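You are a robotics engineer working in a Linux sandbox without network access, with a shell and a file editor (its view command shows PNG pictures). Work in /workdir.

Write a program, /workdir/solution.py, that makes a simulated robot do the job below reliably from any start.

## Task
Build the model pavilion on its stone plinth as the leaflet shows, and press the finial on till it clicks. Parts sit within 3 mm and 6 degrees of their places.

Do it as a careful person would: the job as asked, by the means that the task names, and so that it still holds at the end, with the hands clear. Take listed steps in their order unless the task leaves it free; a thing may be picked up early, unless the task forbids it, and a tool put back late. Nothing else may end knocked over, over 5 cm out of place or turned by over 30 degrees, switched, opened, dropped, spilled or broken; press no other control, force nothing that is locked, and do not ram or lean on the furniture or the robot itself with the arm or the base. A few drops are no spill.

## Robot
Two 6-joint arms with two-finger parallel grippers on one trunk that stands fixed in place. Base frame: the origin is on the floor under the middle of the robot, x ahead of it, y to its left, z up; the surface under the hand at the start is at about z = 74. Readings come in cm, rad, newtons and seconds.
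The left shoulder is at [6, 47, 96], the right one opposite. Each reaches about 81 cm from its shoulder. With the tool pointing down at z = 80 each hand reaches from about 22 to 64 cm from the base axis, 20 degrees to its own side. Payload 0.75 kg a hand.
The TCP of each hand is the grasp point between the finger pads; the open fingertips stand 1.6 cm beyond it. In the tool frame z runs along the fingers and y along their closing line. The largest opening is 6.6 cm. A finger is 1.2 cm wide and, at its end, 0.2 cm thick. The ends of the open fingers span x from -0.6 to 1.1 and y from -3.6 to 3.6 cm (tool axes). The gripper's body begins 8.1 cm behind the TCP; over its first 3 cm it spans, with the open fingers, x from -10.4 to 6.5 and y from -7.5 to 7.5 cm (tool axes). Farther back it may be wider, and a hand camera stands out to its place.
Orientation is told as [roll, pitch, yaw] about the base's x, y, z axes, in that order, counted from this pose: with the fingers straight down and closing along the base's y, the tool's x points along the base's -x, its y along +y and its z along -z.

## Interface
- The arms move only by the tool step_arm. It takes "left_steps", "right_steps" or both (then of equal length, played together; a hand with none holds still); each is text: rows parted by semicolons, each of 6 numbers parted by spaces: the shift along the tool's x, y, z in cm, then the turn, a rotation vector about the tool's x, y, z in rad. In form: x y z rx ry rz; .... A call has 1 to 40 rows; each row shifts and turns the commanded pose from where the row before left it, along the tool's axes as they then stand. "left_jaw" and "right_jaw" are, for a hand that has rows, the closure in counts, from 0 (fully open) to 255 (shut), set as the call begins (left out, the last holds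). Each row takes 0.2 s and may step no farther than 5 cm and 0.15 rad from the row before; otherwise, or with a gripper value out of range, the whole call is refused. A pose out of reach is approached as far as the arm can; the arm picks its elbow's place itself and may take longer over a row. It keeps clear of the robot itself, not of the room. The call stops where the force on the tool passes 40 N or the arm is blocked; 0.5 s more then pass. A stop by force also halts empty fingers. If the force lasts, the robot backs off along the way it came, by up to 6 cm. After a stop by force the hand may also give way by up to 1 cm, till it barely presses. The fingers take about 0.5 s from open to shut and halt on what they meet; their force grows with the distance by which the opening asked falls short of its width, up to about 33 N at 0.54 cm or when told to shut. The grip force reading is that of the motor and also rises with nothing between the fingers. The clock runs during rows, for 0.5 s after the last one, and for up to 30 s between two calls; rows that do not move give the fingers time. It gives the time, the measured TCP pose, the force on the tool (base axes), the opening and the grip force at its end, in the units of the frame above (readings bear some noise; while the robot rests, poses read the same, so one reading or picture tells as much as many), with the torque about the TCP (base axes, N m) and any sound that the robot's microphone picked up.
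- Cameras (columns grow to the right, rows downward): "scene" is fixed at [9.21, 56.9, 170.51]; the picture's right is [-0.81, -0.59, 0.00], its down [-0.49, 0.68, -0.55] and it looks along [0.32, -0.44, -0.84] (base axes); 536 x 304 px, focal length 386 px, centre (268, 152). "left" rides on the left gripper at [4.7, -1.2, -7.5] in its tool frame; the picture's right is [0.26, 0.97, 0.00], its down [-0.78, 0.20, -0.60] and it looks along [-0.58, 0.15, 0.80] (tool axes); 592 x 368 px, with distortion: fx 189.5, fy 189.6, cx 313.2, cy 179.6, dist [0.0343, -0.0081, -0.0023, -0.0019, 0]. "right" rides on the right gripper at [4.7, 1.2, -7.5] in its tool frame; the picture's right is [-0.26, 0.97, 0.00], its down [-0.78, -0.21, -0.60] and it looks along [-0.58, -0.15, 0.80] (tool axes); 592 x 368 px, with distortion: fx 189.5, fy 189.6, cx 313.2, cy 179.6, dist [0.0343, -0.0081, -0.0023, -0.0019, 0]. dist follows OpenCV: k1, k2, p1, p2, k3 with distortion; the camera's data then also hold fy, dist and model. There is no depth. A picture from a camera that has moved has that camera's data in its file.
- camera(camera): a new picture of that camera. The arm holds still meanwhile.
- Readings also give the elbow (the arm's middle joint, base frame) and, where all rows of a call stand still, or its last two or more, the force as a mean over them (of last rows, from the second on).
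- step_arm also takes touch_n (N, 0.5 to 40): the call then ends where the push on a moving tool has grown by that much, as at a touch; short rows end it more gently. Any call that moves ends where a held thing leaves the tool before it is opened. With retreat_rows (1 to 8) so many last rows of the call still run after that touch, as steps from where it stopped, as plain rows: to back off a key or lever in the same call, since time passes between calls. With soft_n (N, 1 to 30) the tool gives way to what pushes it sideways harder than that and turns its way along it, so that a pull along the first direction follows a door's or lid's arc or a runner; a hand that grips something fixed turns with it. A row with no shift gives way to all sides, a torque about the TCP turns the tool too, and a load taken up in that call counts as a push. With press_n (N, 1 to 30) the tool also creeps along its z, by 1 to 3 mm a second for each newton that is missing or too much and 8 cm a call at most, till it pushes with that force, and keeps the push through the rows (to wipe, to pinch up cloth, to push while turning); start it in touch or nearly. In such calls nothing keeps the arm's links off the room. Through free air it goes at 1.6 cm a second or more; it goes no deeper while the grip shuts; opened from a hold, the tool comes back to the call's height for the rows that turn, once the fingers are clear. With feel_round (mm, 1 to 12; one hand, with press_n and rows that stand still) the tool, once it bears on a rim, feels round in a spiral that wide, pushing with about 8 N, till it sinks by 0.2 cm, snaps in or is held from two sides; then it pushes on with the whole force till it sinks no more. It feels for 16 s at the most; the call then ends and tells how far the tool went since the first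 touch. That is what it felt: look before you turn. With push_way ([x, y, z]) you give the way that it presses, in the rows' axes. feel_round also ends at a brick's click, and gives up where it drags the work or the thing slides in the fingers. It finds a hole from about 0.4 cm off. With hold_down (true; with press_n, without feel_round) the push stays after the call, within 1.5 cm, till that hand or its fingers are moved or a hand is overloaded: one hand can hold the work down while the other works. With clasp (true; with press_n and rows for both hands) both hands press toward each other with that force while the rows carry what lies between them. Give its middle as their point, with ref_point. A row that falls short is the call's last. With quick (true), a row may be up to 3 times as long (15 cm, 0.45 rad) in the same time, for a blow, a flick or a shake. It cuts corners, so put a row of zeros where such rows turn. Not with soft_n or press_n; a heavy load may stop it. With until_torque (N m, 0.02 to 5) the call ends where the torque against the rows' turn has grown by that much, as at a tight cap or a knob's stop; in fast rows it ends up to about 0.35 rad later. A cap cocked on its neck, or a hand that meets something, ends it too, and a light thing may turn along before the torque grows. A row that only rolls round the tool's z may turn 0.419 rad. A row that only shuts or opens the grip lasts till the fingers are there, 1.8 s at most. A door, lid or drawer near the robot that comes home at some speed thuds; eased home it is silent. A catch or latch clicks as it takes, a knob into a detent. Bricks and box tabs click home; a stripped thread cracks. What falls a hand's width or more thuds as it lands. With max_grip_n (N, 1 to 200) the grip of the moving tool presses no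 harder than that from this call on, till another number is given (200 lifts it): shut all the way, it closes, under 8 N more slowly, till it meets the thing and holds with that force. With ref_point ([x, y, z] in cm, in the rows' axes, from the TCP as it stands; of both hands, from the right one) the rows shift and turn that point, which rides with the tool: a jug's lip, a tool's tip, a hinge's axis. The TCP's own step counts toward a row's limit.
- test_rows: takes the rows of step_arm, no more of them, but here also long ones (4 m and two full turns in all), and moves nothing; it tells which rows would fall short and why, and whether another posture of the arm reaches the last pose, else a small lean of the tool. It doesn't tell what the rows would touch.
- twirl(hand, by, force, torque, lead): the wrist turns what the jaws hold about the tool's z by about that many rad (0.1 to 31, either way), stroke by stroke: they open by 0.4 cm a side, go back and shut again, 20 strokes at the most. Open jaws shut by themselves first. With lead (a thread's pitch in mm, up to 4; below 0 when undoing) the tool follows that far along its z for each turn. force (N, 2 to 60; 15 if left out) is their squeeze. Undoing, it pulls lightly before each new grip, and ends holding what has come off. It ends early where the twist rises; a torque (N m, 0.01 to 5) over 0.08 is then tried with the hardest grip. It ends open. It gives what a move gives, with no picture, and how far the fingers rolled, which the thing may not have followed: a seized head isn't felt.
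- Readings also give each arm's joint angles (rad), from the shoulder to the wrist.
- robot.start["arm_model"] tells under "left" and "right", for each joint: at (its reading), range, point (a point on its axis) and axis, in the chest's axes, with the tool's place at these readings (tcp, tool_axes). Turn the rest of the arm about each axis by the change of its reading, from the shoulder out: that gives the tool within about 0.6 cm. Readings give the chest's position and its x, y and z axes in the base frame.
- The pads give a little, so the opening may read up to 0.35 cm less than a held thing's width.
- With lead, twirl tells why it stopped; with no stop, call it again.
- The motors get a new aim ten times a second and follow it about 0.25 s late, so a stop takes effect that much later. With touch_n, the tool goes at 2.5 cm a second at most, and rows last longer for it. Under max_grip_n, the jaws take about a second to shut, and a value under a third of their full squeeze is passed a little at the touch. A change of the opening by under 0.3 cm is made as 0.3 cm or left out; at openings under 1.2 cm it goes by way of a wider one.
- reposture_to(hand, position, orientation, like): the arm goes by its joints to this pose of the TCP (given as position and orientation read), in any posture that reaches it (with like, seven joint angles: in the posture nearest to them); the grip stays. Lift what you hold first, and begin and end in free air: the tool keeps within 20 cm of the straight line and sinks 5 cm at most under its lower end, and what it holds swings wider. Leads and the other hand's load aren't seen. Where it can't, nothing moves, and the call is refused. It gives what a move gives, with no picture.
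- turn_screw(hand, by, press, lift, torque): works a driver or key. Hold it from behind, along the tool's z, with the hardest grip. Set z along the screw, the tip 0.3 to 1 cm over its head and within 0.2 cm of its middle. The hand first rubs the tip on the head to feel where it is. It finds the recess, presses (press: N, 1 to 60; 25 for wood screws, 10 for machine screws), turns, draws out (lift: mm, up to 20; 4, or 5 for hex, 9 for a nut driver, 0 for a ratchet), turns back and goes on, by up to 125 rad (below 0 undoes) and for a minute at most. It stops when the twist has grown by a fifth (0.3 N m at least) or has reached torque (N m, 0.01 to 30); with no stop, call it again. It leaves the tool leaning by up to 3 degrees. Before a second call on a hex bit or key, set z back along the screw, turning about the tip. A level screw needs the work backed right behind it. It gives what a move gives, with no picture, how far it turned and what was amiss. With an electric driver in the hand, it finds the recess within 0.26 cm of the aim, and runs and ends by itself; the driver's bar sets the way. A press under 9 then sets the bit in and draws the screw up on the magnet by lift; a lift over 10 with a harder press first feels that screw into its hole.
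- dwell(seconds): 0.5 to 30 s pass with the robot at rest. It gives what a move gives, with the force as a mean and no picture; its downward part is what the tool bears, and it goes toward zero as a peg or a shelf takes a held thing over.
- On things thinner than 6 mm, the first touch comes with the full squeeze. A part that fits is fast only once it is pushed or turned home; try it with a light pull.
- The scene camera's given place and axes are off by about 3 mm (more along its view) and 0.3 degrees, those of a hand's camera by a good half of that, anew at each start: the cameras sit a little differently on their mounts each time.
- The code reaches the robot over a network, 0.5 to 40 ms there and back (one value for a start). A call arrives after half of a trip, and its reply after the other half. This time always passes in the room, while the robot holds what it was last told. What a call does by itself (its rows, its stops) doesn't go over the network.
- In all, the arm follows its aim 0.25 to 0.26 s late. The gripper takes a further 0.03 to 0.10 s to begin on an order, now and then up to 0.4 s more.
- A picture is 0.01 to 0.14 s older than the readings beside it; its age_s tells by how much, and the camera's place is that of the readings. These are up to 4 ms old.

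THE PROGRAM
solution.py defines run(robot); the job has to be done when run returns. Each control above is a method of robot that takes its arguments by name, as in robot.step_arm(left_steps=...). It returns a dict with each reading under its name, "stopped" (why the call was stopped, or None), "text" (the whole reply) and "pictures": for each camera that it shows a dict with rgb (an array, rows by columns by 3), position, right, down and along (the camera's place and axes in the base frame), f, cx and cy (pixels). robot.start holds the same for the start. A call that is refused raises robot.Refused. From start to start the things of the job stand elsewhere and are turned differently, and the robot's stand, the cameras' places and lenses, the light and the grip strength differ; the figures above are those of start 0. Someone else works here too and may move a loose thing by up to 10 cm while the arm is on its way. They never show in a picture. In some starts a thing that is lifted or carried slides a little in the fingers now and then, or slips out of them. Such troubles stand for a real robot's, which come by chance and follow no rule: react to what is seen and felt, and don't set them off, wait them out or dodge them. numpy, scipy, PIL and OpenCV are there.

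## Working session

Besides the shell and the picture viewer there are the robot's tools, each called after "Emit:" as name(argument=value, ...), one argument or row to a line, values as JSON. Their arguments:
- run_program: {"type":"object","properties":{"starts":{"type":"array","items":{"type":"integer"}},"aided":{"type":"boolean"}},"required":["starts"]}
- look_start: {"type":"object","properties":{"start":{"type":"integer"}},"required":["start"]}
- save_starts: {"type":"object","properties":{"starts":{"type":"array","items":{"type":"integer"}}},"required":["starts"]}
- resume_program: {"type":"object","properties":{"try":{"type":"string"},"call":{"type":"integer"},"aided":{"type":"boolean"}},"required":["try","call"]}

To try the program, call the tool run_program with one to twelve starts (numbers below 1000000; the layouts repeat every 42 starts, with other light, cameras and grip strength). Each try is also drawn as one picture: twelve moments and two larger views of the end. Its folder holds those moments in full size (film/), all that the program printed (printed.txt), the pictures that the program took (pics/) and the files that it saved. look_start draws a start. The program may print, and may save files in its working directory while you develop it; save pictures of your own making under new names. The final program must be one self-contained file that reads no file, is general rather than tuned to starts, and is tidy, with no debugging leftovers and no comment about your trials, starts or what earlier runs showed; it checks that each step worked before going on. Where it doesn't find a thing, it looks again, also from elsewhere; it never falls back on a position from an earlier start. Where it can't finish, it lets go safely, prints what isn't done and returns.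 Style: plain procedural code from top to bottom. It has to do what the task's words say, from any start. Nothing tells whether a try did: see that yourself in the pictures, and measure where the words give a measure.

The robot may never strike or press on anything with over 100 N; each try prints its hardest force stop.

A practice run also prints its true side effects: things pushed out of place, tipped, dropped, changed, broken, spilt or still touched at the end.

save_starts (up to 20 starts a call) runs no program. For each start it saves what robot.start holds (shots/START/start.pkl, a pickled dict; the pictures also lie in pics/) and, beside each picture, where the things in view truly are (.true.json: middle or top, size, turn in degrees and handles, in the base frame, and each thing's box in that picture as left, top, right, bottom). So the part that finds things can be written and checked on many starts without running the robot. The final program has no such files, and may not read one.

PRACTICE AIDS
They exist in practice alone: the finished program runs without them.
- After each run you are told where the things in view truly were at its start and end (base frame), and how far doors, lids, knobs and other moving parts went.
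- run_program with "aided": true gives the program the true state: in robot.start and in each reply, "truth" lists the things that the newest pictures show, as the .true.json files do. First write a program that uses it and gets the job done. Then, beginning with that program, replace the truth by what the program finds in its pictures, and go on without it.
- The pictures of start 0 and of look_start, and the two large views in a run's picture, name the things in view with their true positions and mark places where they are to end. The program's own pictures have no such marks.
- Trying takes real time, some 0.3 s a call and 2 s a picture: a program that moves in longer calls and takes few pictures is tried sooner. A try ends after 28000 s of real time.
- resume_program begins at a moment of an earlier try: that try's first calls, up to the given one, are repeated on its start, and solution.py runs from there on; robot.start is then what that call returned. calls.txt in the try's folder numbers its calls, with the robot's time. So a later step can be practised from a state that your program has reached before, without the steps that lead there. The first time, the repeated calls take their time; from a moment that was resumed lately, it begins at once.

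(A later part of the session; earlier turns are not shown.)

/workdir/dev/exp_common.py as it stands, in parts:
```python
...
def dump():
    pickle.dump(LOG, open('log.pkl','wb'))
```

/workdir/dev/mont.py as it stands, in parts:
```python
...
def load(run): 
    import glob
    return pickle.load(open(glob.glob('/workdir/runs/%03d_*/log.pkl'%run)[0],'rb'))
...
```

```bash
cd /workdir/dev; rm -rf /tmp/src_035; cp -r /workdir/src /tmp/src_035; python3 s.py 35; python3 ax2.py 35
```

```text
9| ta131:v_uv_upv. ra178:pwss. ra227:pw^w^ws. ra322:pwss. co373:pv. co418:pv. co472:pv. co516:pv. be584:pv. be626:pv. be668:phwvv. be743:pwv.n la821:p!kpv. la907:pv^v. sm966:pv. fi1004:pv<snap>_. 
10| ta67:pv. ra111:phwss. ra182:phwss. ra264:phwss. co333:phv. co396:phv^v^v^v. co544:pv^v. co624:phv. be714:pv. be755:phv. be814:phI.I.wvI.w^wI.hhI.I.wvv.n be1075:phwv.n la1167:pv. la1208:pv. sm1252:pv. fi1300:LPkp.v<snap>_. 
15| ta67:pv. ra107:pwss. ra159:pws. ra207:phwss. co273:pv. co318:pv. co378:pv. co419:pv^v. be528:pv. be566:phv. be627:pwv.n be716:pwvv.n la819:pv. la861:pv. sm906:pv. fi942:pv<snap>_. 
18| ta124:v_uv_upv. ra165:pwss. ra212:pwss. ra262:pws. co318:pv. co368:pv. co419:pvI.v. co503:pv^v. be611:pv. be654:pv. be692:pwv.n be768:LPkpwv.n la878:pv. la918:pv. sm960:pv. fi1003:pv<snap>_. 
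31| ta127:v_uv_upv. ra164:phwss. ra231:phwss. ra296:pwss. co348:pv. co407:pv. co470:pv. co527:pv. be613:pv. be662:pv. be704:phwvv.n be805:phw^wvv.n la948:pv. la992:pv. sm1037:pv. fi1091:pv<snap>_. 
32| ta67:pv^v^v. ra152:pwss. ra201:pwss. ra247:phwss. co321:pv^v. co387:pv. co433:pv. co486:pv^v. be593:pv. be640:pv. be683:pwv.n be758:phwv.n la855:pv. la895:pv. sm937:LPkpv. fi1011:pv<snap>_. 
33| ta66:pv. ra104:pwss. ra157:pwss. ra215:phwss. co281:pv. co324:pv. co376:pv. co427:pv. be504:LPkpv. be590:pv. be634:p.wv^wv.n be757:phwv.n la855:pv. la895:pv. sm938:pv. fi978:pv<snap>_. 
34| ta66:pv. ra104:pwss. ra159:pwss. ra207:phwss. co273:pv. co326:pv. co373:phv. co433:pv^v. be543:phv. be604:pv. be647:pwv.n be723:phw^wv.n la843:pv. la883:pv. sm928:pv. fi984:pv<snap>_. 
35| ta67:pv^v^^v. ra179:pws. ra228:pw^wss. ra294:phws. co356:pv. co406:pv. co454:pv. co496:phv. be591:pv. be645:pv. be691:phwvv.n be795:LPkphwvv.n la939:pv. la988:pv. sm1036:pv. fi1091:pv<snap>_. 
36| ta67:pv. ra108:pwss. ra154:pwss. ra201:pws. co246:pv. co302:pv. co349:pv. co398:pv. be484:phv. be542:LPkpv. be639:phw^^w^wv.n be766:pwv.n la852:pv. la891:pv. sm932:pv. fi973:pv<snap>_. 
38| ta66:pv. ra108:pw^w^w^w^wss. ra234:pTwss. ra280:phwss. co349:pv. co403:pv. co447:phv. co509:pv^v. be625:pI.v. be689:LPkpv. be784:pwv^wv.n be893:phwvv.n la992:pv. la1030:pv^v. sm1083:pv. fi1126:pv<snap>_. 
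39| ta66:pv. ra108:pwss. ra164:pwss. ra221:phw^^w^^w^^w^ws. co374:pv^^v. co458:pv. co499:pv. co561:pv. be640:pv. be688:pv. be732:pwvv.n be822:phwvv.n la920:pv. la970:pv. sm1024:pv. fi1069:pv<snap>_. 
10 r before [-1.  -1.5  2.1] click [ 0.5 -1.8  0.8] release [ 0.4 -1.6  0.5] true end [ 2.  -2.7] inspect [ 1.3 -1.6]
15 r before [1.4 0.3 2.2] click [1.5 3.3 0.8] release [1.5 3.4 1. ] true end [2.7 1.1] inspect [1.3 1. ]
18 r before [-0.3 -0.1  0.2] click [ 1.2  0.  -1.9] release [ 1.4  0.4 -1.9] true end [ 0.5 -0.6] inspect [ 0.8 -0.6]
31 r before [0.9 0.8 1.8] click [1.2 1.5 0. ] release [1.3 1.3 0.3] true end [1.2 0.4] inspect [-0.2  0.8]
32 r before [3.1 1.9 2.4] click [3.9 4.5 0.3] release [4.  4.7 0.8] true end [ 1.9 -0.3] inspect [ 0.7 -0.9]
33 r before [0.  0.6 3. ] click [ 1.4  1.5 -0.8] release [ 1.4  1.4 -0.3] true end [1.1 0.1] inspect [0.6 0.3]
34 r before [0.5 0.5 2.2] click [1.3 2.6 0.2] release [1.1 2.1 0.7] true end [2. 0.] inspect [0.1 0.6]
35 r before [-0.5  4.6  2.2] click [0.5 6.1 0.8] release [0.4 5.6 1.3] true end [1.1 2. ] inspect [1.4 1.5]
36 r before [0.9 0.1 2.7] click [1.7 2.2 1.3] release [1.  1.6 1.5] true end [1.2 1. ] inspect [0.2 0.6]
38 r before [ 1.  -0.3  1.6] click [ 3.  -0.5 -2.3] release [ 3.5 -0.6 -1.3] true end [1.5 0.2] inspect [ 1.1 -0.1]
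39 r before [0.9 0.5 1.9] click [1.3 2.9 0.4] release [1.4 3.2 0.8] true end [2.  0.8] inspect [1.4 0.3]
9 r before [-0.2  1.7  2.4] click [-0.1  3.6 -0.6] release [0.  2.3 0.5] true end [2. 2.] inspect [1.8 1.2]
```

```bash
cd /workdir/dev; cat > ax3.py <<'EOF'
"""true offsets (mm, base axes) of the upper parts from the plinth's axis, by stage"""
import sys,glob,re,numpy as np,lg,collections,pickle,os
np.set_printoptions(precision=1,suppress=True,linewidth=200)
A=collections.defaultdict(dict)
for run in map(int,sys.argv[1:]):
  for d in sorted(glob.glob('/workdir/runs/%03d_start*'%run)):
    st=re.search(r'start(\d+)',d)[1]; f='/tmp/ax3_%d_%s.pkl'%(run,st)
    if not os.path.exists(f):
        L=lg.load(run,st); S=[]
        for e in L:
            if e['op']=='camera': S.append(e['reply'].get('truth') or [])
            if e['op']=='note':
                m=re.match(r'(insert|pick_up)\S+ (?:plan\(\S+ )?\w+ ([a-z ]+)@',e['text'])
                if m: S.append(m[1]+' '+m[2])
        pickle.dump(S,open(f,'wb'))
    S=pickle.load(open(f,'rb')); stage=None; P=Tb=None
    for s in S:
        if isinstance(s,str): stage=s; continue
        for t in s:
            if t['name']=='stone plinth': P=t
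            if t['name']=='model table': Tb=t
        if not P or not stage: continue
        y=np.radians(P['yaw']); c=np.array(P['centre'][:2])+1.1*np.array([-np.sin(y),np.cos(y)])
        if Tb: c=(c+Tb['centre'][:2])/2
        for t in s:
            o=10*(t['centre'][:2]-c); n=t['name']
            if n in('pavilion beam','pavilion column'):
                if abs(t['centre'][2]-(85.9 if 'beam' in n else 80.7))>.15: continue
                r=np.linalg.norm(o); o=2*(r-(55 if 'beam' in n else 77.8))*o/r; key=(run,st,round(np.arctan2(*(t['centre'][:2]-c))*2))
            else: key=(run,st)
            if np.linalg.norm(o)<8 and stage.startswith('insert') and t['centre'][2]>80: A[stage,n][key]=o
for k,v in A.items():
    v=np.array(list(v.values())); print('%-18s %-22s'%k,len(v),v.mean(0),v.std(0))
EOF
python3 ax3.py 33 34 35
```

```text
insert column      pavilion column        16 [0.1 0.2] [0.6 0.6]
insert beam        pavilion column        96 [0. 0.] [0.5 0.6]
insert beam        pavilion beam          96 [0.3 0.1] [0.9 0.9]
insert large roof  pavilion column        94 [0.1 0.1] [0.6 0.6]
insert large roof  pavilion beam          96 [ 0.2 -0.1] [0.8 0.7]
insert large roof  large pavilion roof    24 [ 0.5 -0.4] [0.7 0.8]
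insert lantern     pavilion column        92 [0.1 0.1] [0.6 0.6]
insert lantern     pavilion beam          94 [ 0.2 -0.1] [0.8 0.7]
insert lantern     large pavilion roof    24 [ 0.5 -0.4] [0.7 0.9]
insert lantern     pavilion lantern       24 [ 0.8 -0.2] [0.9 0.8]
insert small roof  pavilion column        95 [0.1 0.1] [0.6 0.6]
insert small roof  pavilion beam          93 [0.3 0. ] [0.7 0.8]
insert small roof  large pavilion roof    24 [ 0.6 -0.3] [0.7 0.8]
insert small roof  pavilion lantern       23 [ 1.  -0.1] [0.8 0.9]
insert small roof  small pavilion roof    24 [ 0.9 -0. ] [0.7 1.1]
insert finial      pavilion column        96 [0.2 0.1] [0.6 0.6]
insert finial      pavilion beam          94 [0.3 0.1] [0.7 0.8]
insert finial      large pavilion roof    24 [ 0.7 -0.3] [0.8 0.8]
insert finial      pavilion lantern       24 [1.1 0.1] [0.8 0.9]
insert finial      small pavilion roof    24 [1.2 0.2] [0.9 1.1]
insert finial      roof finial            8 [ 1.3 -0.6] [1.  1.1]
```

```bash
cd /workdir; ls; ls dev; wc -l src/*; cat src/10_head.py src/30_parts.py
```

```text
dev
pics
runs
shots
solution.py
src
src_026
src_027
start0
R.npy
X14.pkl
a.txt
att.py
ax.py
ax2.py
ax3.py
b1.pkl
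b1.py
b2.py
b3.py
b4.py
b5.py
b6.py
b7.pkl
b7.py
b8.py
b9.py
base0.py
build.sh
cal0.py
cal1.py
cal2.py
cal7.pkl
cl.py
col.py
dry.py
e.py
e1.py
e2.py
e3.py
e4.py
e5.py
e6.py
e7.py
e8.py
ed.py
exp_common.py
feas.py
fing.py
ft.py
i.sh
insp.py
lab.py
lay11.pkl
lay14.pkl
lay22.pkl
lay3.pkl
lay31.pkl
lay35.pkl
lay38.pkl
layouts.pkl
lg.py
low.py
lw.py
m1.py
m2.py
meas0.py
mk.py
mont.py
mv.py
n.py
off.py
ov.py
pg.py
pk.py
pl.py
plinths.pkl
plot.py
pr.py
reg.py
res.py
rp.py
rt.py
s.py
sg.py
sh.py
show.py
showf.py
sim.py
sk.py
stats1.py
sv0.pkl
sv100.pkl
sv11.pkl
sv12.pkl
sv14.pkl
sv15.pkl
sv16.pkl
sv2.pkl
sv22.pkl
sv3.pkl
sv31.pkl
sv35.pkl
sv38.pkl
sv4.pkl
sv6.pkl
sv8.pkl
sv9.pkl
t.py
t2.py
tail.py
top.py
tr.py
turn.py
turn2.py
ub.py
wd.py
wv.py
x1.py
x2.py
x3.py
x4.py
z.py
   154 src/10_head.py
    96 src/20_solids.py
   156 src/30_parts.py
   238 src/40_vision.py
   305 src/50_motion.py
   342 src/60_search.py
   187 src/70_grasps.py
   199 src/75_handling.py
   342 src/80_steps.py
    65 src/85_job.py
    93 src/90_run.py
  2177 total
"""Builds the model pavilion on its plinth with two arms and their hand cameras.

Each arm is first calibrated against the plinth. Every part is then found by its colour and shape,
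measured by fitting its edges in the pictures, gripped so that its place can be reached (by way of
the other hand if need be), measured again over its place, lowered in and checked.
Lengths are in cm, angles in rad, and poses are 4 x 4 matrices in the base frame.
"""
import contextlib
import functools
import itertools
import re

import cv2
import numpy as np
from scipy.ndimage import uniform_filter
from scipy.optimize import least_squares
from scipy.spatial import ConvexHull
from scipy.spatial.distance import cdist
from scipy.spatial.transform import Rotation

HANDS = ('left', 'right')
OTHER = {'left': 'right', 'right': 'left'}
SIDE = {'left': 1, 'right': -1}
TABLE_Z = 74.0
WIDE_OPEN = 6.6
X, Y, Z = np.eye(3)
QUARTER = np.pi / 2


# ---------------------------------------------------------------- poses

def shift(position):
    """The pose, or stack of poses, that shifts by position."""
    position = np.asarray(position, float)
    pose = np.tile(np.eye(4), position.shape[:-1] + (1, 1))
    pose[..., :3, 3] = position
    return pose


def spin(axis, angle):
    """The pose, or stack of poses, that turns about axis by angle."""
    cross = np.zeros((4, 4))
    cross[[2, 0, 1], [1, 2, 0]] = axis
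    cross = cross - cross.T
    angle = np.asarray(angle, float)[..., None, None]
    return np.eye(4) + np.sin(angle) * cross + (1 - np.cos(angle)) * (cross @ cross)


def random_turns(count, random):
    poses = shift(np.zeros((count, 3)))
    poses[:, :3, :3] = Rotation.random(count, random).as_matrix()
    return poses


def inverse(pose):
    return np.linalg.inv(pose)


def carry(pose, points):
    """Points given in the frame of pose, told in the outer frame."""
    return points @ np.swapaxes(pose[..., :3, :3], -1, -2) + pose[..., None, :3, 3]


def nudged(pose, step):
    """The pose shifted by step[:3] and turned about its own origin by step[3:]."""
    moved = pose.copy()
    moved[:3, :3] = Rotation.from_rotvec(step[3:]).as_matrix() @ pose[:3, :3]
    moved[:3, 3] += step[:3]
    return moved


def difference(goal, pose):
    """The step that nudges pose into goal."""
    turn = Rotation.from_matrix(goal[:3, :3] @ pose[:3, :3].T).as_rotvec()
    return np.r_[goal[:3, 3] - pose[:3, 3], turn]


def yaw_of(pose):
    return np.arctan2(pose[1, 0], pose[0, 0])


def length(vectors):
    return np.linalg.norm(vectors, axis=-1)


def dot(first, second):
    return (first * second).sum(-1)


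def unit(vectors):
    return vectors / np.maximum(length(vectors), 1e-9)[..., None]


def ramp(values, low, high):
    return np.clip((values - low) / (high - low), 0, 1)


# ---------------------------------------------------------------- arm kinematics

SHOULDER = {'left': np.array([6.0, 47.0, 96.0]), 'right': np.array([6.0, -47.0, 96.0])}
UPPER_ARM, FOREARM, HAND_LENGTH, ELBOW_OFFSET = 30.585, 30.0, 19.975, 0.19595
JOINT_SIGN = {'left': np.array([-1, 1, 1, -1, 1, -1]), 'right': np.ones(6)}
CAMERA_MOUNT = {'left': nudged(np.eye(4), [4.68, -1.26, -7.6, -0.5451, -0.4180, 1.2624]),
                'right': nudged(np.eye(4), [4.71, 1.26, -7.5, -0.4475, -0.5824, 1.7567])}


def forward(joints):
    """The tool's pose relative to the shoulder."""
    waist, shoulder, elbow, roll, pitch, twist = np.moveaxis(joints, -1, 0)
    return (spin(Z, waist) @ spin(Y, shoulder + ELBOW_OFFSET) @ shift(UPPER_ARM * Z)
            @ spin(Y, elbow - ELBOW_OFFSET) @ shift(FOREARM * Z)
            @ spin(Z, roll) @ spin(Y, pitch) @ spin(Z, twist) @ shift(HAND_LENGTH * Z))


def backward(tool):
    """Joint angles for a tool pose relative to the shoulder; the arm is straight where it is too short."""
    wrist = tool[..., :3, 3] - HAND_LENGTH * tool[..., :3, 2]
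    cosine = (length(wrist) ** 2 - UPPER_ARM ** 2 - FOREARM ** 2) / (2 * UPPER_ARM * FOREARM)
    bend = np.arccos(np.clip(cosine, -1, 1))
    waist = np.arctan2(wrist[..., 1], wrist[..., 0])
    lean = (np.arctan2(length(wrist[..., :2]), wrist[..., 2])
            - np.arctan2(FOREARM * np.sin(bend), UPPER_ARM + FOREARM * np.cos(bend)))
    rest = spin(Y, -lean - bend) @ spin(Z, -waist) @ tool
    return np.stack([waist, lean - ELBOW_OFFSET, bend + ELBOW_OFFSET,
                     np.arctan2(rest[..., 1, 2], rest[..., 0, 2]), np.arccos(np.clip(rest[..., 2, 2], -1, 1)),
                     np.arctan2(rest[..., 2, 1], -rest[..., 2, 0])], -1)


def shoulder_pose(hand, errors):
    return nudged(shift(SHOULDER[hand]), errors[12:])


def true_tool(hand, errors, joints):
    """The tool's true pose at these joint readings; errors holds those of joints, camera mount and base."""
    return shoulder_pose(hand, errors) @ forward(joints + errors[:6])


def camera_mount(hand, errors):
    return nudged(CAMERA_MOUNT[hand], errors[6:12])


def camera_pose(hand, errors, joints):
    return true_tool(hand, errors, joints) @ camera_mount(hand, errors)


def tool_pose(arm, joints=None):
    return arm['drift'] @ true_tool(arm['hand'], arm['errors'], arm['joints'] if joints is None else joints)


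def joints_for(arm, tool):
    """The joint readings at which the tool truly has this pose."""
    return backward(inverse(arm['drift'] @ shoulder_pose(arm['hand'], arm['errors'])) @ tool) - arm['errors'][:6]


# ---------------------------------------------------------------- the kit

BAY = 5.5
CORNERS = square(BAY)


def eaves(half, z, lift):
    """Samples of a roof's four eaves, which curve up toward the corners."""
    along = np.linspace(-0.9, 0.9, 25)
    line = np.c_[np.full(25, half), half * along, z + lift * np.abs(along) ** 3]
    return [edge_samples(start, end, 0.05 * turn[:3, 0] + Z, 0.05 * turn[:3, 0] - Z, ROUND, 'yellow', 0.04)[0]
            for turn in spin(Z, QUARTER * np.arange(4))
            for start, end in zip(carry(turn, line), carry(turn, line[1:]))]


def roof(lug, board, sections, lift, crown, rims=()):
    """A roof from the half widths of its lug and board, (height, half width) pairs of its slopes, and its crown."""
    (eave, half), (ridge, _) = sections[0], sections[-1]
    bodies = [prism('green', square(lug), 0, 0.7, 0.1), prism('red', square(board), 0.7, eave), *crown]
    slopes = [solid('yellow', np.r_[at_height(square(wide), low), at_height(square(narrow), high)])
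              for (low, wide), (high, narrow) in zip(sections, sections[1:])]
    edges = np.vstack([body['edges'] for body in bodies])
    return shape(bodies + slopes, [*rims, eaves(half, eave, lift)], edges[(edges[:, 2] < eave - 0.1) | (edges[:, 2] > ridge + 0.3)])


SHAPES = {
    'plinth': shape([prism('stone', square(8.2), 0, 2.4), prism('stone', square(2.8, 0.55) - [0, 8.75], 0, 1.6, 0.1),
                     prism('stone', square(2.8, 1.1) - [0, 9.3], 0, 0.8, 0.1)],
                    [rim('stone', opening, 2.4) for opening in
                     [circle(1.045), square(4.25, 0.35) + [0, BAY], square(0.35, 4.25) + [BAY, 0],
                      square(0.35, 4.25) - [BAY, 0], *(circle(0.845, 16) + corner for corner in CORNERS)]]),
    'leaflet': shape([solid('stone', np.r_[at_height(square(21.2, 0.4), 0),
                                           at_height(square(21.2, 0.4) + [0, 14.7], 25.7)], 0.5)]),
    'rack': shape([prism('tan', square(5.4, 12), 0, 1.8, 0.05)]),
    'table': shape([turned('stone', [(0, 0.92), (0.1, 1.0), (1.35, 1.0), (2.25, 0.7)]),
                    turned('stone', [(2.25, 0.7), (3.05, 1.25)], 0.1), prism('stone', circle(1.88), 3.05, 3.85)]),
    'railing': shape([prism('red', square(4.18, 0.3), 0, 1.5), prism('red', square(4.15, 0.24), 1.5, 3.5),
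                      prism('red', square(4.18, 0.3), 3.5, 4.2)]),
    'column': shape([prism('red', circle(0.8), 0, 10.2), turned('tan', [(10.2, 0.345), (11.34, 0.345), (11.5, 0.21)])]),
    'beam': shape([*(prism('gold', square(0.01, 0.62) + [x, 0], 0.17, 1.23, 0.1) for x in (-7.595, 7.595)),
                   prism('green', square(7.585, 0.8), 0, 0.68), prism('green', square(4.635, 0.8), 0, 1.39),
                   *(prism('green', square(0.61, 0.8) + [x, 0], 0, 1.39) for x in (-6.975, 6.975))],
                  [rim('green', circle(0.433, 16) + [x, 0], z, facing)
                   for x in (-BAY, BAY) for z, facing in ((0.68, 1), (0, -1))]),
    'large roof': roof(4.6, 8.74, [(1.19, 8.75), (2.2, 5.5), (3.9, 2.55)], 0.84, [prism('green', square(2.57), 3.6, 5.2)],
                       [rim('green', square(2.15), 5.2, sort=CREASE)]),
    'lantern': shape([prism('red', square(2.02), 0, 0.75), prism('red', square(2.09), 0.75, 3.8)],
                     [rim('red', square(1.77), 3.8, sort=CREASE)]),
    'small roof': roof(1.7, 5.17, [(1.1, 5.18), (1.9, 3.0), (3.2, 1.0)], 0.56,
                       [prism('green', circle(1.16), 3.0, 4.5), turned('tan', [(4.5, 0.34), (5.22, 0.34), (5.4, 0.21)])]),
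    'finial': shape([turned('gold', [(0, 0.88), (0.39, 1.145), (1.26, 1.145), (1.93, 0.47)]),
                     turned('gold', [(1.93, 0.47), (2.27, 0.665), (2.57, 0.665), (3.49, 0.05)])],
                    [rim('gold', circle(0.38, 12), 0, -1)]),
}
IN_RACK = ([('column', shift([x, y, 0.5])) for x in (-2.8, 2.8) for y in (4.0, 9.6)]
           + [('railing', shift([0, y, 1.0])) for y in (-1.15, -5.65, -10.15)])
SHAPES['rackful'] = shape(SHAPES['rack']['solids'] + [solid('red', carry(place, SHAPES[kind]['solids'][0]['points']))
                                                      for kind, place in IN_RACK])


def make_thing(kind, pose):
    return {'kind': kind, 'shape': SHAPES[kind], 'pose': pose}


def middle_of(thing):
    return thing['pose'][:3, :3] @ thing['shape']['middle'] + thing['pose'][:3, 3]


def among(thing, things):
    return any(thing is other for other in things)


def without(things, *left_out):
    return [thing for thing in things if not among(thing, left_out)]


def rests(kind, turns):
    """The poses in which a thing, turned in each of these ways, lies with its middle over the table's origin."""
    poses = np.array([turn @ shift(-SHAPES[kind]['middle']) for turn in turns])
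    poses[:, 2, 3] += TABLE_Z - carry(poses, SHAPES[kind]['points'])[..., 2].min(1)
    return poses


UPRIGHT, ON_SIDE, OVERTURNED = spin(X, QUARTER * np.arange(3))
RESTING = {kind: spin(X, np.radians(tilts)) for kind, tilts in {
    'table': (0, 70, 180), 'railing': (0, 90), 'column': (0, 90), 'beam': (0,), 'large roof': (0,),
    'lantern': (0, 90), 'small roof': (0,), 'finial': (0, 90), 'plinth': (0,), 'rackful': (0,), 'leaflet': (0,)}.items()}
LOOK_ALIKES = {kind: shift(height * Z) @ turns @ shift(-height * Z) for kind, height, turns in (
    ('plinth', 0, spin(Z, QUARTER * np.arange(4))),
    ('table', 2.3, [UPRIGHT, OVERTURNED]),
    ('railing', 2.1, [UPRIGHT, OVERTURNED]),
    ('column', 5.1, [UPRIGHT, OVERTURNED]),
    ('beam', 0.7, spin(X, QUARTER * np.arange(4))),
    ('lantern', 1.9, np.r_[spin(X, QUARTER * np.arange(4)), spin(Y, [-QUARTER, QUARTER])]),
    ('finial', 1.1, spin(Y, np.arange(6) * np.pi / 3)))}
OPENINGS = {  # points in notches, between bars and on panes, and the sides from which they show
    'railing': np.array([[[x, 0, z], side] for x in np.linspace(-3.5, 3.5, 29) for z in (2.8, 3.05) for side in (Y, -Y)]),
    'beam': np.array([[[end + x, y, 1.3], side] for end in (-BAY, BAY) for x in (-0.4, 0, 0.4) for y in (-0.7, 0.7)
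                      for side in (Y, -Y)]),
    'lantern': np.array([[2.09 * side + along * np.cross(Z, side) + 2.95 * Z, side]
                         for along in (-1.1, -0.37, 0.37, 1.1) for side in (X, Y, -X, -Y)])}


# ---------------------------------------------------------------- the hands

FINGER_SECTIONS = np.array([  # z, x from, x to, y from and y to, counted from the fingertip's inner edge
    [1.6, -0.15, 0.87, 0.0, 0.2], [-4.2, -2.2, 2.2, 0.45, 2.2], [-5.0, -2.5, 3.0, 0.5, 2.4],
    [-6.2, -2.5, 3.0, 0.6, 2.5], [-8.0, -2.0, 2.0, 0.6, 2.5]])
FINGER = [np.array([[x, y, z] for z, *spans in pair for x in spans[:2] for y in spans[2:]])
          for pair in zip(FINGER_SECTIONS, FINGER_SECTIONS[1:])]
SHAPES['finger'] = shape([solid('black', corners) for corners in FINGER])
SHAPES['far finger'] = shape([solid('black', corners * [1, -1, 1]) for corners in FINGER])
SHAPES['palm'] = shape([prism('black', square(2.6, 7.5), -10.2, -7), prism('black', square(3.4), -23, -10),
                        prism('black', square(4, 2.3) - [7, 0], -13.6, -8.4),
                        prism('black', square(2, 2.5) + [4.5, 0], -11, -8)])
SHAPES['forearm'] = shape([prism('black', square(3.2), 0, FOREARM)])
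SHAPES['room'] = shape([prism('black', square(120), 0, TABLE_Z), prism('black', square(20, 64) - [2.7, 0], 0, 84.5),
                        prism('black', square(20, 80) + [99, 0], 0, 90),
                        *(prism('black', circle(radius, 8) + place[:2], 84, top)
                          for place in SHOULDER.values() for radius, top in ((10.5, 88.5), (7, 100)))])
SHAPES['unseen'] = shape([prism('black', square(120), 0, TABLE_Z + 12)])
ROOM = make_thing('room', np.eye(4))
PALM_BALLS = np.array([[x, y, -8.9, 2.6] for x in (-1, 1) for y in (-5.8, -2.9, 0, 2.9, 5.8)]
                      + [[x, y, z, radius] for x, z, radius in ((-8.4, -11, 3.3), (4.9, -8.8, 2.1)) for y in (-1, 1)]
                      + [[0, 0, z, 4.6] for z in (-13, -16.5, -20)] + [[-5, 0, -12, 2.2]])


def hand_balls(opening):
    """Centres, in the tool frame, and radii of balls that cover a hand, more amply toward the wrist."""
    balls = []
    for z in (1.48, 1.0, 0.3, -0.6, -1.6, -2.8, -4.2, -5.6):
        back, front, inner, outer = (np.interp(-z, -FINGER_SECTIONS[:, 0], span) for span in FINGER_SECTIONS.T[1:])
        radius = (outer - inner) / 2
        balls += [[x, side * (inner + outer) / 2, z, radius + inner, side / 2]
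                  for x in np.linspace(back + radius, front - radius, 3) for side in (1, -1)]
    balls = np.r_[balls, np.pad(PALM_BALLS, ((0, 0), (0, 1)))]
    return balls[:, :3] + np.multiply.outer(opening, np.outer(balls[:, 4], Y)), balls[:, 3]


def hand_things(tool, opening):
    return [make_thing('finger', tool @ shift(Y * opening / 2)), make_thing('far finger', tool @ shift(-Y * opening / 2)),
            make_thing('palm', tool)]


def elbow_pose(arm, joints):
    waist, shoulder, elbow = np.moveaxis(joints + arm['errors'][:6], -1, 0)[:3]
    return (shift(SHOULDER[arm['hand']]) @ spin(Z, waist) @ spin(Y, shoulder + ELBOW_OFFSET) @ shift(UPPER_ARM * Z)
            @ spin(Y, elbow - ELBOW_OFFSET))


def arm_things(arm, joints=None):
    """An arm's hand and forearm, as things that are in the way."""
    joints = arm['joints'] if joints is None else joints
    return hand_things(tool_pose(arm, joints), arm['width']) + [make_thing('forearm', elbow_pose(arm, joints))]
```

```bash
cd /workdir; cat src/50_motion.py
```

```text
# ---------------------------------------------------------------- moving

LOWEST = np.array([-1.9, -1.5, 0.5, -2.85, 0.3, -2.9])
HIGHEST = np.array([1.9, 1.19, 2.9, 2.85, 2.1, 2.9])
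EASY_MARGIN = np.array([0.3, 0.3, 0.7, 1.0, 0.4, 0.5])
DRAWN_IN = np.array([0.0, -0.35, 1.75, 0.0, 1.45, 0.0])
USUAL_LAG = np.array([0.005, 0.012, 0.009, 0.0025, 0.0025, 0.006])
STIFFNESS = np.array([43, 265, 227, 78, 37, 10.4]) * 100  # N cm / rad
SCATTER = np.array([0.001, 0.0017, 0.0025, 0.001, 0.0015, 0.001])


class Slipped(Exception):
    """A part has left the fingers."""


def strain(joints, grace=0.0):
    """How near postures are to the joints' limits; infinite where they are beyond them by more than grace."""
    margin = np.minimum(joints - LOWEST, HIGHEST - joints) / EASY_MARGIN
    return np.where(margin.min(-1) < -grace, np.inf, (np.maximum(1 - margin, 0) ** 2).sum(-1))


def other_arm(world, arm):
    return world['arms'][OTHER[arm['hand']]]


def surroundings(world, arm):
    """All that an arm and what it holds may meet."""
    return [ROOM] + without(world['things'], arm['held']) + arm_things(other_arm(world, arm))


def hand_room(tools, opening, things, far=5.0):
    centres, radii = hand_balls(opening)
    return np.minimum((gaps(carry(tools, centres), things, far + radii) - radii).min(-1), far)


def arm_room(arm, joints, things, far=5.0):
    """The least gap between things and an arm with its load, for a stack of postures."""
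    tools = tool_pose(arm, joints)
    forearm = carry(elbow_pose(arm, joints), np.outer([10, 18, 25], Z))
    room = np.minimum(hand_room(tools, arm['width'], things, far), gaps(forearm, things, far + 4).min(-1) - 4)
    if arm['held']:
        room = np.minimum(room, gaps(carry(tools @ arm['grip'], arm['held']['shape']['probes']), things, far).min(-1))
    return room


def take_readings(world, reply):
    """Notes where the arms and the parts in their hands are, and whether such a part is heard to click."""
    for hand, arm in world['arms'].items():
        pose = shift(reply[hand + '_position'] - SHOULDER[hand])
        pose[:3, :3] = Rotation.from_euler('xyz', reply[hand + '_orientation']).as_matrix() * [-1, 1, -1]
        arm.update(joints=backward(pose), width=reply[hand + '_width'], angles=reply[hand + '_joint angles'])
        if arm['held']:
            arm['held']['pose'] = tool_pose(arm) @ arm['grip']
            if re.search('heard.*(click|snap)', reply['text']):
                arm['held']['clicked'] = True


def lose(world, part):
    """Notes that a part is not where it was thought to be."""
    world['things'] = without(world['things'], part)
    world['lost'] = without(world['lost'], part) + [part]
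    if part.get('site') == 'rack':
        del part['site']
    for arm in world['arms'].values():
        if arm['held'] is part:
            arm['held'] = None
            raise Slipped


def play(world, arm, poses, still=0, opening=None):
    """Sends an arm's command through poses, told relative to its shoulder; tells whether all rows ran."""
    hand, poses = arm['hand'], list(poses) or [arm['command']]
    poses += poses[-1:] * still
    jaw = {} if opening is None else {hand + '_jaw': int(np.clip(255 * (1 - opening / WIDE_OPEN), 0, 255))}
    for first in range(0, len(poses), 40):
        rows, before = [], dict(arm)
        for pose in poses[first:first + 40]:
            step = difference(inverse(arm['command']) @ pose, np.eye(4))
            step /= max(1, length(step[:3]) / 4.9, length(step[3:]) / 0.148)
            row = np.r_[step[:3].round(2), step[3:].round(3)]
            arm['command'] = arm['command'] @ nudged(np.eye(4), row)
            rows.append(' '.join(f'{value:.3f}' for value in row))
        reply = world['robot'].step_arm(**{hand + '_steps': '; '.join(rows)}, **jaw)
        take_readings(world, reply)
        halted = reply['stopped'] or 'approached as far as' in reply['text']
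        if halted:
            arm['command'], arm['sag'] = forward(arm['joints']), usual_sag(arm['joints'])
        for holder in world['arms'].values():
            if holder['held'] and holder['width'] < 0.15:
                lose(world, holder['held'])
        if halted:
            return False
        learn_friction(arm, before)
    return True


def learn_friction(arm, before):
    """Learns from a move how far the command must lead each joint: by sag, and by lag either way to move it."""
    step = difference(arm['command'], before['command'])
    upset = 4 * (length(step[3:]) > 0.004) + 0.5 * length(step[:3]) + 10 * length(step[3:])
    doubt = arm['doubt'] + SCATTER[:, None, None] ** 2 * np.diag([upset, 0.02 * upset])
    lead, moved = backward(arm['command']) - arm['joints'] - arm['sag'], arm['joints'] - before['joints']
    sure = np.delete(np.not_equal(arm['angles'], before['angles']), 2) & (np.abs(moved) > 0.7 * SCATTER)
    way = np.where(sure, np.sign(moved), np.sign(lead) * (np.abs(lead) > arm['lag']))
    rows = np.c_[np.abs(way), way]
    spread = np.einsum('jab,jb->ja', doubt, rows)
    gain = spread / ((spread * rows).sum(1) + SCATTER ** 2)[:, None]
    surprise = lead + way * (SCATTER * ~sure - arm['lag'])
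    arm.update(sag=arm['sag'] + gain[:, 0] * surprise, doubt=doubt - gain[:, :, None] * spread[:, None],
               lag=np.clip(arm['lag'] + gain[:, 1] * surprise, 0.5 * USUAL_LAG, 1.8 * USUAL_LAG))


def friction_of(arm):
    """What has been learnt of an arm's joints, to be put back after moves that would teach it wrongly."""
    return {name: arm[name] for name in ('sag', 'lag', 'doubt')}


def usual_sag(joints):
    """How far the command has to lead the joints to bear the arm's weight."""
    return np.array([0, -0.009 * (np.sin(joints[1] + ELBOW_OFFSET) + np.sin(joints[1] + joints[2])), -0.005, 0, 0, 0])


def anchor(world, arm):
    """Tells the robot the commanded pose outright, since rows only add to it."""
    pose = shift(SHOULDER[arm['hand']]) @ arm['command']
    orientation = Rotation.from_matrix(pose[:3, :3] * [-1, 1, -1]).as_euler('xyz')
    try:
        take_readings(world, world['robot'].reposture_to(hand=arm['hand'], position=pose[:3, 3].tolist(),
                                                         orientation=orientation.tolist(), like=arm['angles']))
    except world['robot'].Refused:
        pass


def path_through(postures, ease=True):
    """Postures along straight lines between these, spaced so that each makes one row."""
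    fine = np.vstack([np.linspace(a, b, 30) for a, b in zip(postures, postures[1:])])
    tools = forward(fine)
    turns = Rotation.from_matrix(tools[:, :3, :3])
    effort = np.max([length(np.diff(tools[:, :3, 3], axis=0)) / 4, (turns[1:] * turns[:-1].inv()).magnitude() / 0.135,
                     np.abs(np.diff(fine, axis=0)).max(1) / 0.16], 0)
    done = np.r_[0, np.cumsum(effort + 1e-9)]
    count = int(done[-1]) + 1 + 3 * ease
    paces = np.minimum(np.minimum(np.arange(count), np.arange(count)[::-1]) + 1, 3 if ease else 1)
    marks = done[-1] * np.cumsum(paces) / paces.sum()
    return np.stack([np.interp(marks, done, joint) for joint in fine.T], 1)


def retreats(arm, joints):
    """Postures ever farther out of the way: first higher up, then drawn in."""
    raised = joints_for(arm, shift(np.outer([4, 9, 15], Z)) @ tool_pose(arm, joints))
    drawn = joints + np.outer([0.12, 0.25, 0.4, 0.65, 1], (DRAWN_IN - joints) * [0, 1, 1, 0, 0, 0])
    easy = (strain(raised) < strain(joints) + 1) & (np.abs(raised - joints).max(1) < 1)
    return np.vstack([joints, np.where(easy[:, None], raised, drawn[:3]), drawn[3:]])


def route(arm, goal, things):
    """The best way to a posture, as far out of the way as needed, and by how much it lacks room."""
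    ends = np.array([arm['joints'], goal])
    end_room, end_places = arm_room(arm, ends, things, 3), tool_pose(arm, ends)[:, :3, 3]
    leaving, arriving, best = retreats(arm, ends[0]), retreats(arm, goal), (None, np.inf)
    for first, last in sorted(itertools.product(range(len(leaving)), repeat=2), key=length):
        postures = [ends[0], leaving[first], arriving[last], goal]
        path = path_through(postures)
        away = length(tool_pose(arm, path)[:, None, :3, 3] - end_places)
        wanted = np.minimum(3, (end_room - 0.3 + 0.15 * away).min(1))
        lack = (wanted - arm_room(arm, path, things, 3)).max()
        if lack < best[1]:
            best = postures, lack
        if lack <= 0:
            break
    return best


def travel(world, arm, goal, opening=None):
    """Moves an arm by its joints to a posture; the other arm makes way if it has to."""
    other = other_arm(world, arm)
    postures, lack = route(arm, goal, surroundings(world, arm))
    crowded = arm_room(arm, path_through(postures), arm_things(other)).min() < 2
    if (lack > 0 or crowded) and not other['held'] and not other['fixed']:
        arm['fixed'] = True
        park(world, other)
        arm['fixed'] = False
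        postures, lack = route(arm, goal, surroundings(world, arm))
    if lack > 2:
        return False
    anchor(world, arm)
    arm['drift'] = np.eye(4)
    lag = np.clip((goal - path_through(postures)[-3]) / 0.01, -1, 1) * arm['lag']
    commands = [backward(arm['command'])] + [joints + usual_sag(joints) + lag for joints in postures[1:]]
    friction = friction_of(arm)
    if not play(world, arm, forward(path_through(commands)), 2, opening):
        return False
    arm.update(friction, sag=usual_sag(goal) + 0.7 * (goal - arm['joints']))
    return True


def glide(world, arm, goal, tolerance=0.5, opening=None):
    """Moves a tool along a straight line to a pose, and corrects it; tells whether it got there."""
    for _ in range(6):
        here = tool_pose(arm)
        step = difference(goal, here)
        count = int(max(length(step[:3]) / 0.6, length(step[3:]) / 0.05)) + 1
        path = joints_for(arm, np.array([nudged(here, step * (k + 1) / count) for k in range(count)]))
        lead = arm['sag'] + np.clip((path[-1] - arm['joints']) / 0.002, -1, 1) * arm['lag']
        if not play(world, arm, forward(path + lead), 1, opening):
            return False
        miss = length(difference(goal, tool_pose(arm)) * [1, 1, 1, 5, 5, 5])
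        if miss < tolerance or length((forward(arm['joints'] + arm['sag']) - forward(arm['joints']))[:3, 3]) > 3.5:
            break
    return miss < tolerance + 0.2


def joint_effects(arm, frame):
    """For each joint: the step that a frame riding on the tool makes as it turns."""
    here, *moved = tool_pose(arm, arm['joints'] + 1e-4 * np.eye(7, 6, -1)) @ frame
    return np.array([difference(pose, here) for pose in moved]) / 1e-4


def poise(world, arm, frame, step, weights):
    """Moves a frame by a small step with the wrist alone, and leaves the other joints slack, ready to go down."""
    effects = joint_effects(arm, frame)[3:] @ weights
    turns = np.r_[0, 0, 0, np.linalg.solve(effects @ effects.T + 4 * np.eye(3), effects @ (step @ weights))]
    ways = np.clip(turns / 0.003, -1, 1) + [0, 0.6, 0.2, 0, 0, 0]
    return play(world, arm, [forward(arm['joints'] + turns + arm['sag'] + ways * arm['lag'])])


def creep(world, arm, frame, step, weights):
    """Moves a frame by a small step, as nearly as a mere shift of the command can.

    A turn of the command scatters far more than a shift. So the shift is chosen whose outcome,
    with each joint's friction and scatter, comes nearest to the step by these weights.
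    """
    draws = world['random'].normal(size=(10, 1, 6)) * 1.3 * SCATTER
    best, effects = arm['command'], joint_effects(arm, frame)
    for reach in 0.5, 0.2, 0.07:
        commands = shift(world['random'].uniform(-reach, reach, (600, 3))) @ best
        leads = backward(commands) - arm['joints'] - arm['sag'] + np.r_[draws, -draws]
        misses = ((leads - np.clip(leads, -arm['lag'], arm['lag'])) @ effects - step) @ weights
        best = commands[(length(misses.mean(0)) ** 2 + 0.2 * misses[..., :2].var(0).sum(1)).argmin()]
    return play(world, arm, [best])


def ease_off(world, arm, friction, rows=1):
    """Takes the load off an arm that may have touched something, and puts back what was known of its friction."""
    arm.update(friction)
    slack = arm['joints'] + arm['sag']
    play(world, arm, forward(np.linspace(backward(arm['command']), slack, rows + 1)[1:]))


def shove(world, arm, frame, shifts, forces):
    """Moves a frame riding on the tool through these shifts from where it is, bearing on with these forces."""
    friction, effects = friction_of(arm), joint_effects(arm, frame)
    turns = shifts @ inverse(effects)[:3]
    leads = turns + np.clip(turns / 0.002, -1, 1) * arm['lag'] + forces @ effects[:, :3].T / STIFFNESS
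    play(world, arm, forward(arm['joints'] + arm['sag'] + leads), 1)
    ease_off(world, arm, friction)


def bear_on(world, arm, frame, way, distance):
    """Forces a frame riding on the tool one way, ever harder, till it has gone that far, strays or a held part clicks."""
    friction, start = friction_of(arm), tool_pose(arm) @ frame
    force, gone, trim = 4, 0.0, np.zeros(6)
    while force < 38 and gone < distance and 'clicked' not in (arm['held'] or ()):
        astray, effects = difference(shift(gone * way) @ start, tool_pose(arm) @ frame), joint_effects(arm, frame)
        turns = astray @ inverse(effects)
        trim += 0.5 * turns
        lead = friction['sag'] + turns + trim + force * effects[:, :3] @ way / STIFFNESS
        if length(astray[:3]) > 0.8 or not play(world, arm, [forward(arm['joints'] + lead)], 1):
            break
        before, gone = gone, (tool_pose(arm) @ frame - start)[:3, 3] @ way
        note('  press', force, gone, astray * [10, 10, 10, 1000, 1000, 1000])
        force += 3 * (gone - before < 0.25)
    ease_off(world, arm, friction, 5)


def park(world, arm):
    if np.abs(arm['joints'] - DRAWN_IN).max() > 0.1:
        travel(world, arm, DRAWN_IN)


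def view_from(world, arm, joints):
    """What is known of a hand camera's view before its picture is taken."""
    view = dict(arm['lens'], pose=tool_pose(arm, joints) @ camera_mount(arm['hand'], arm['errors']))
    return dict(view, hand=arm['hand'], joints=joints, blind=silhouette(view, arm_things(arm, joints)[:2]),
                blockers=arm_things(other_arm(world, arm)))


def look(world, arm):
    picture = world['robot'].camera(camera=arm['hand'])['pictures'][arm['hand']]
    return view_from(world, arm, arm['joints']) | colours_in(picture)


def vantages(world, arm, target, near, far, things):
    """Postures, clear of things, from which a hand's camera sees target at a distance between near and far."""
    draw = world['random'].uniform([-2, 0, -2.2, -0.5, -0.6, near], [2, 1.6, 2.2, 0.5, -0.35, far], (1200, 6))
    heading, tilt, twist, across, down, distance = draw.T
    toward = target - SHOULDER[arm['hand']]
    tools = spin(Z, np.arctan2(toward[1], toward[0]) + heading) @ spin(Y, np.pi - tilt) @ spin(Z, twist)
    rays = unit(np.c_[across, down, np.ones(len(draw))]) * distance[:, None]
    tools[:, :3, 3] = target - carry(tools @ CAMERA_MOUNT[arm['hand']], rays[:, None])[:, 0]
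    joints = joints_for(arm, tools[(tools @ CAMERA_MOUNT[arm['hand']])[:, 2, 3] - target[2] > 0.35 * distance])
    joints = joints[strain(joints) < 1.2]
    return joints[arm_room(arm, joints, things, 3) > 2.5]
```

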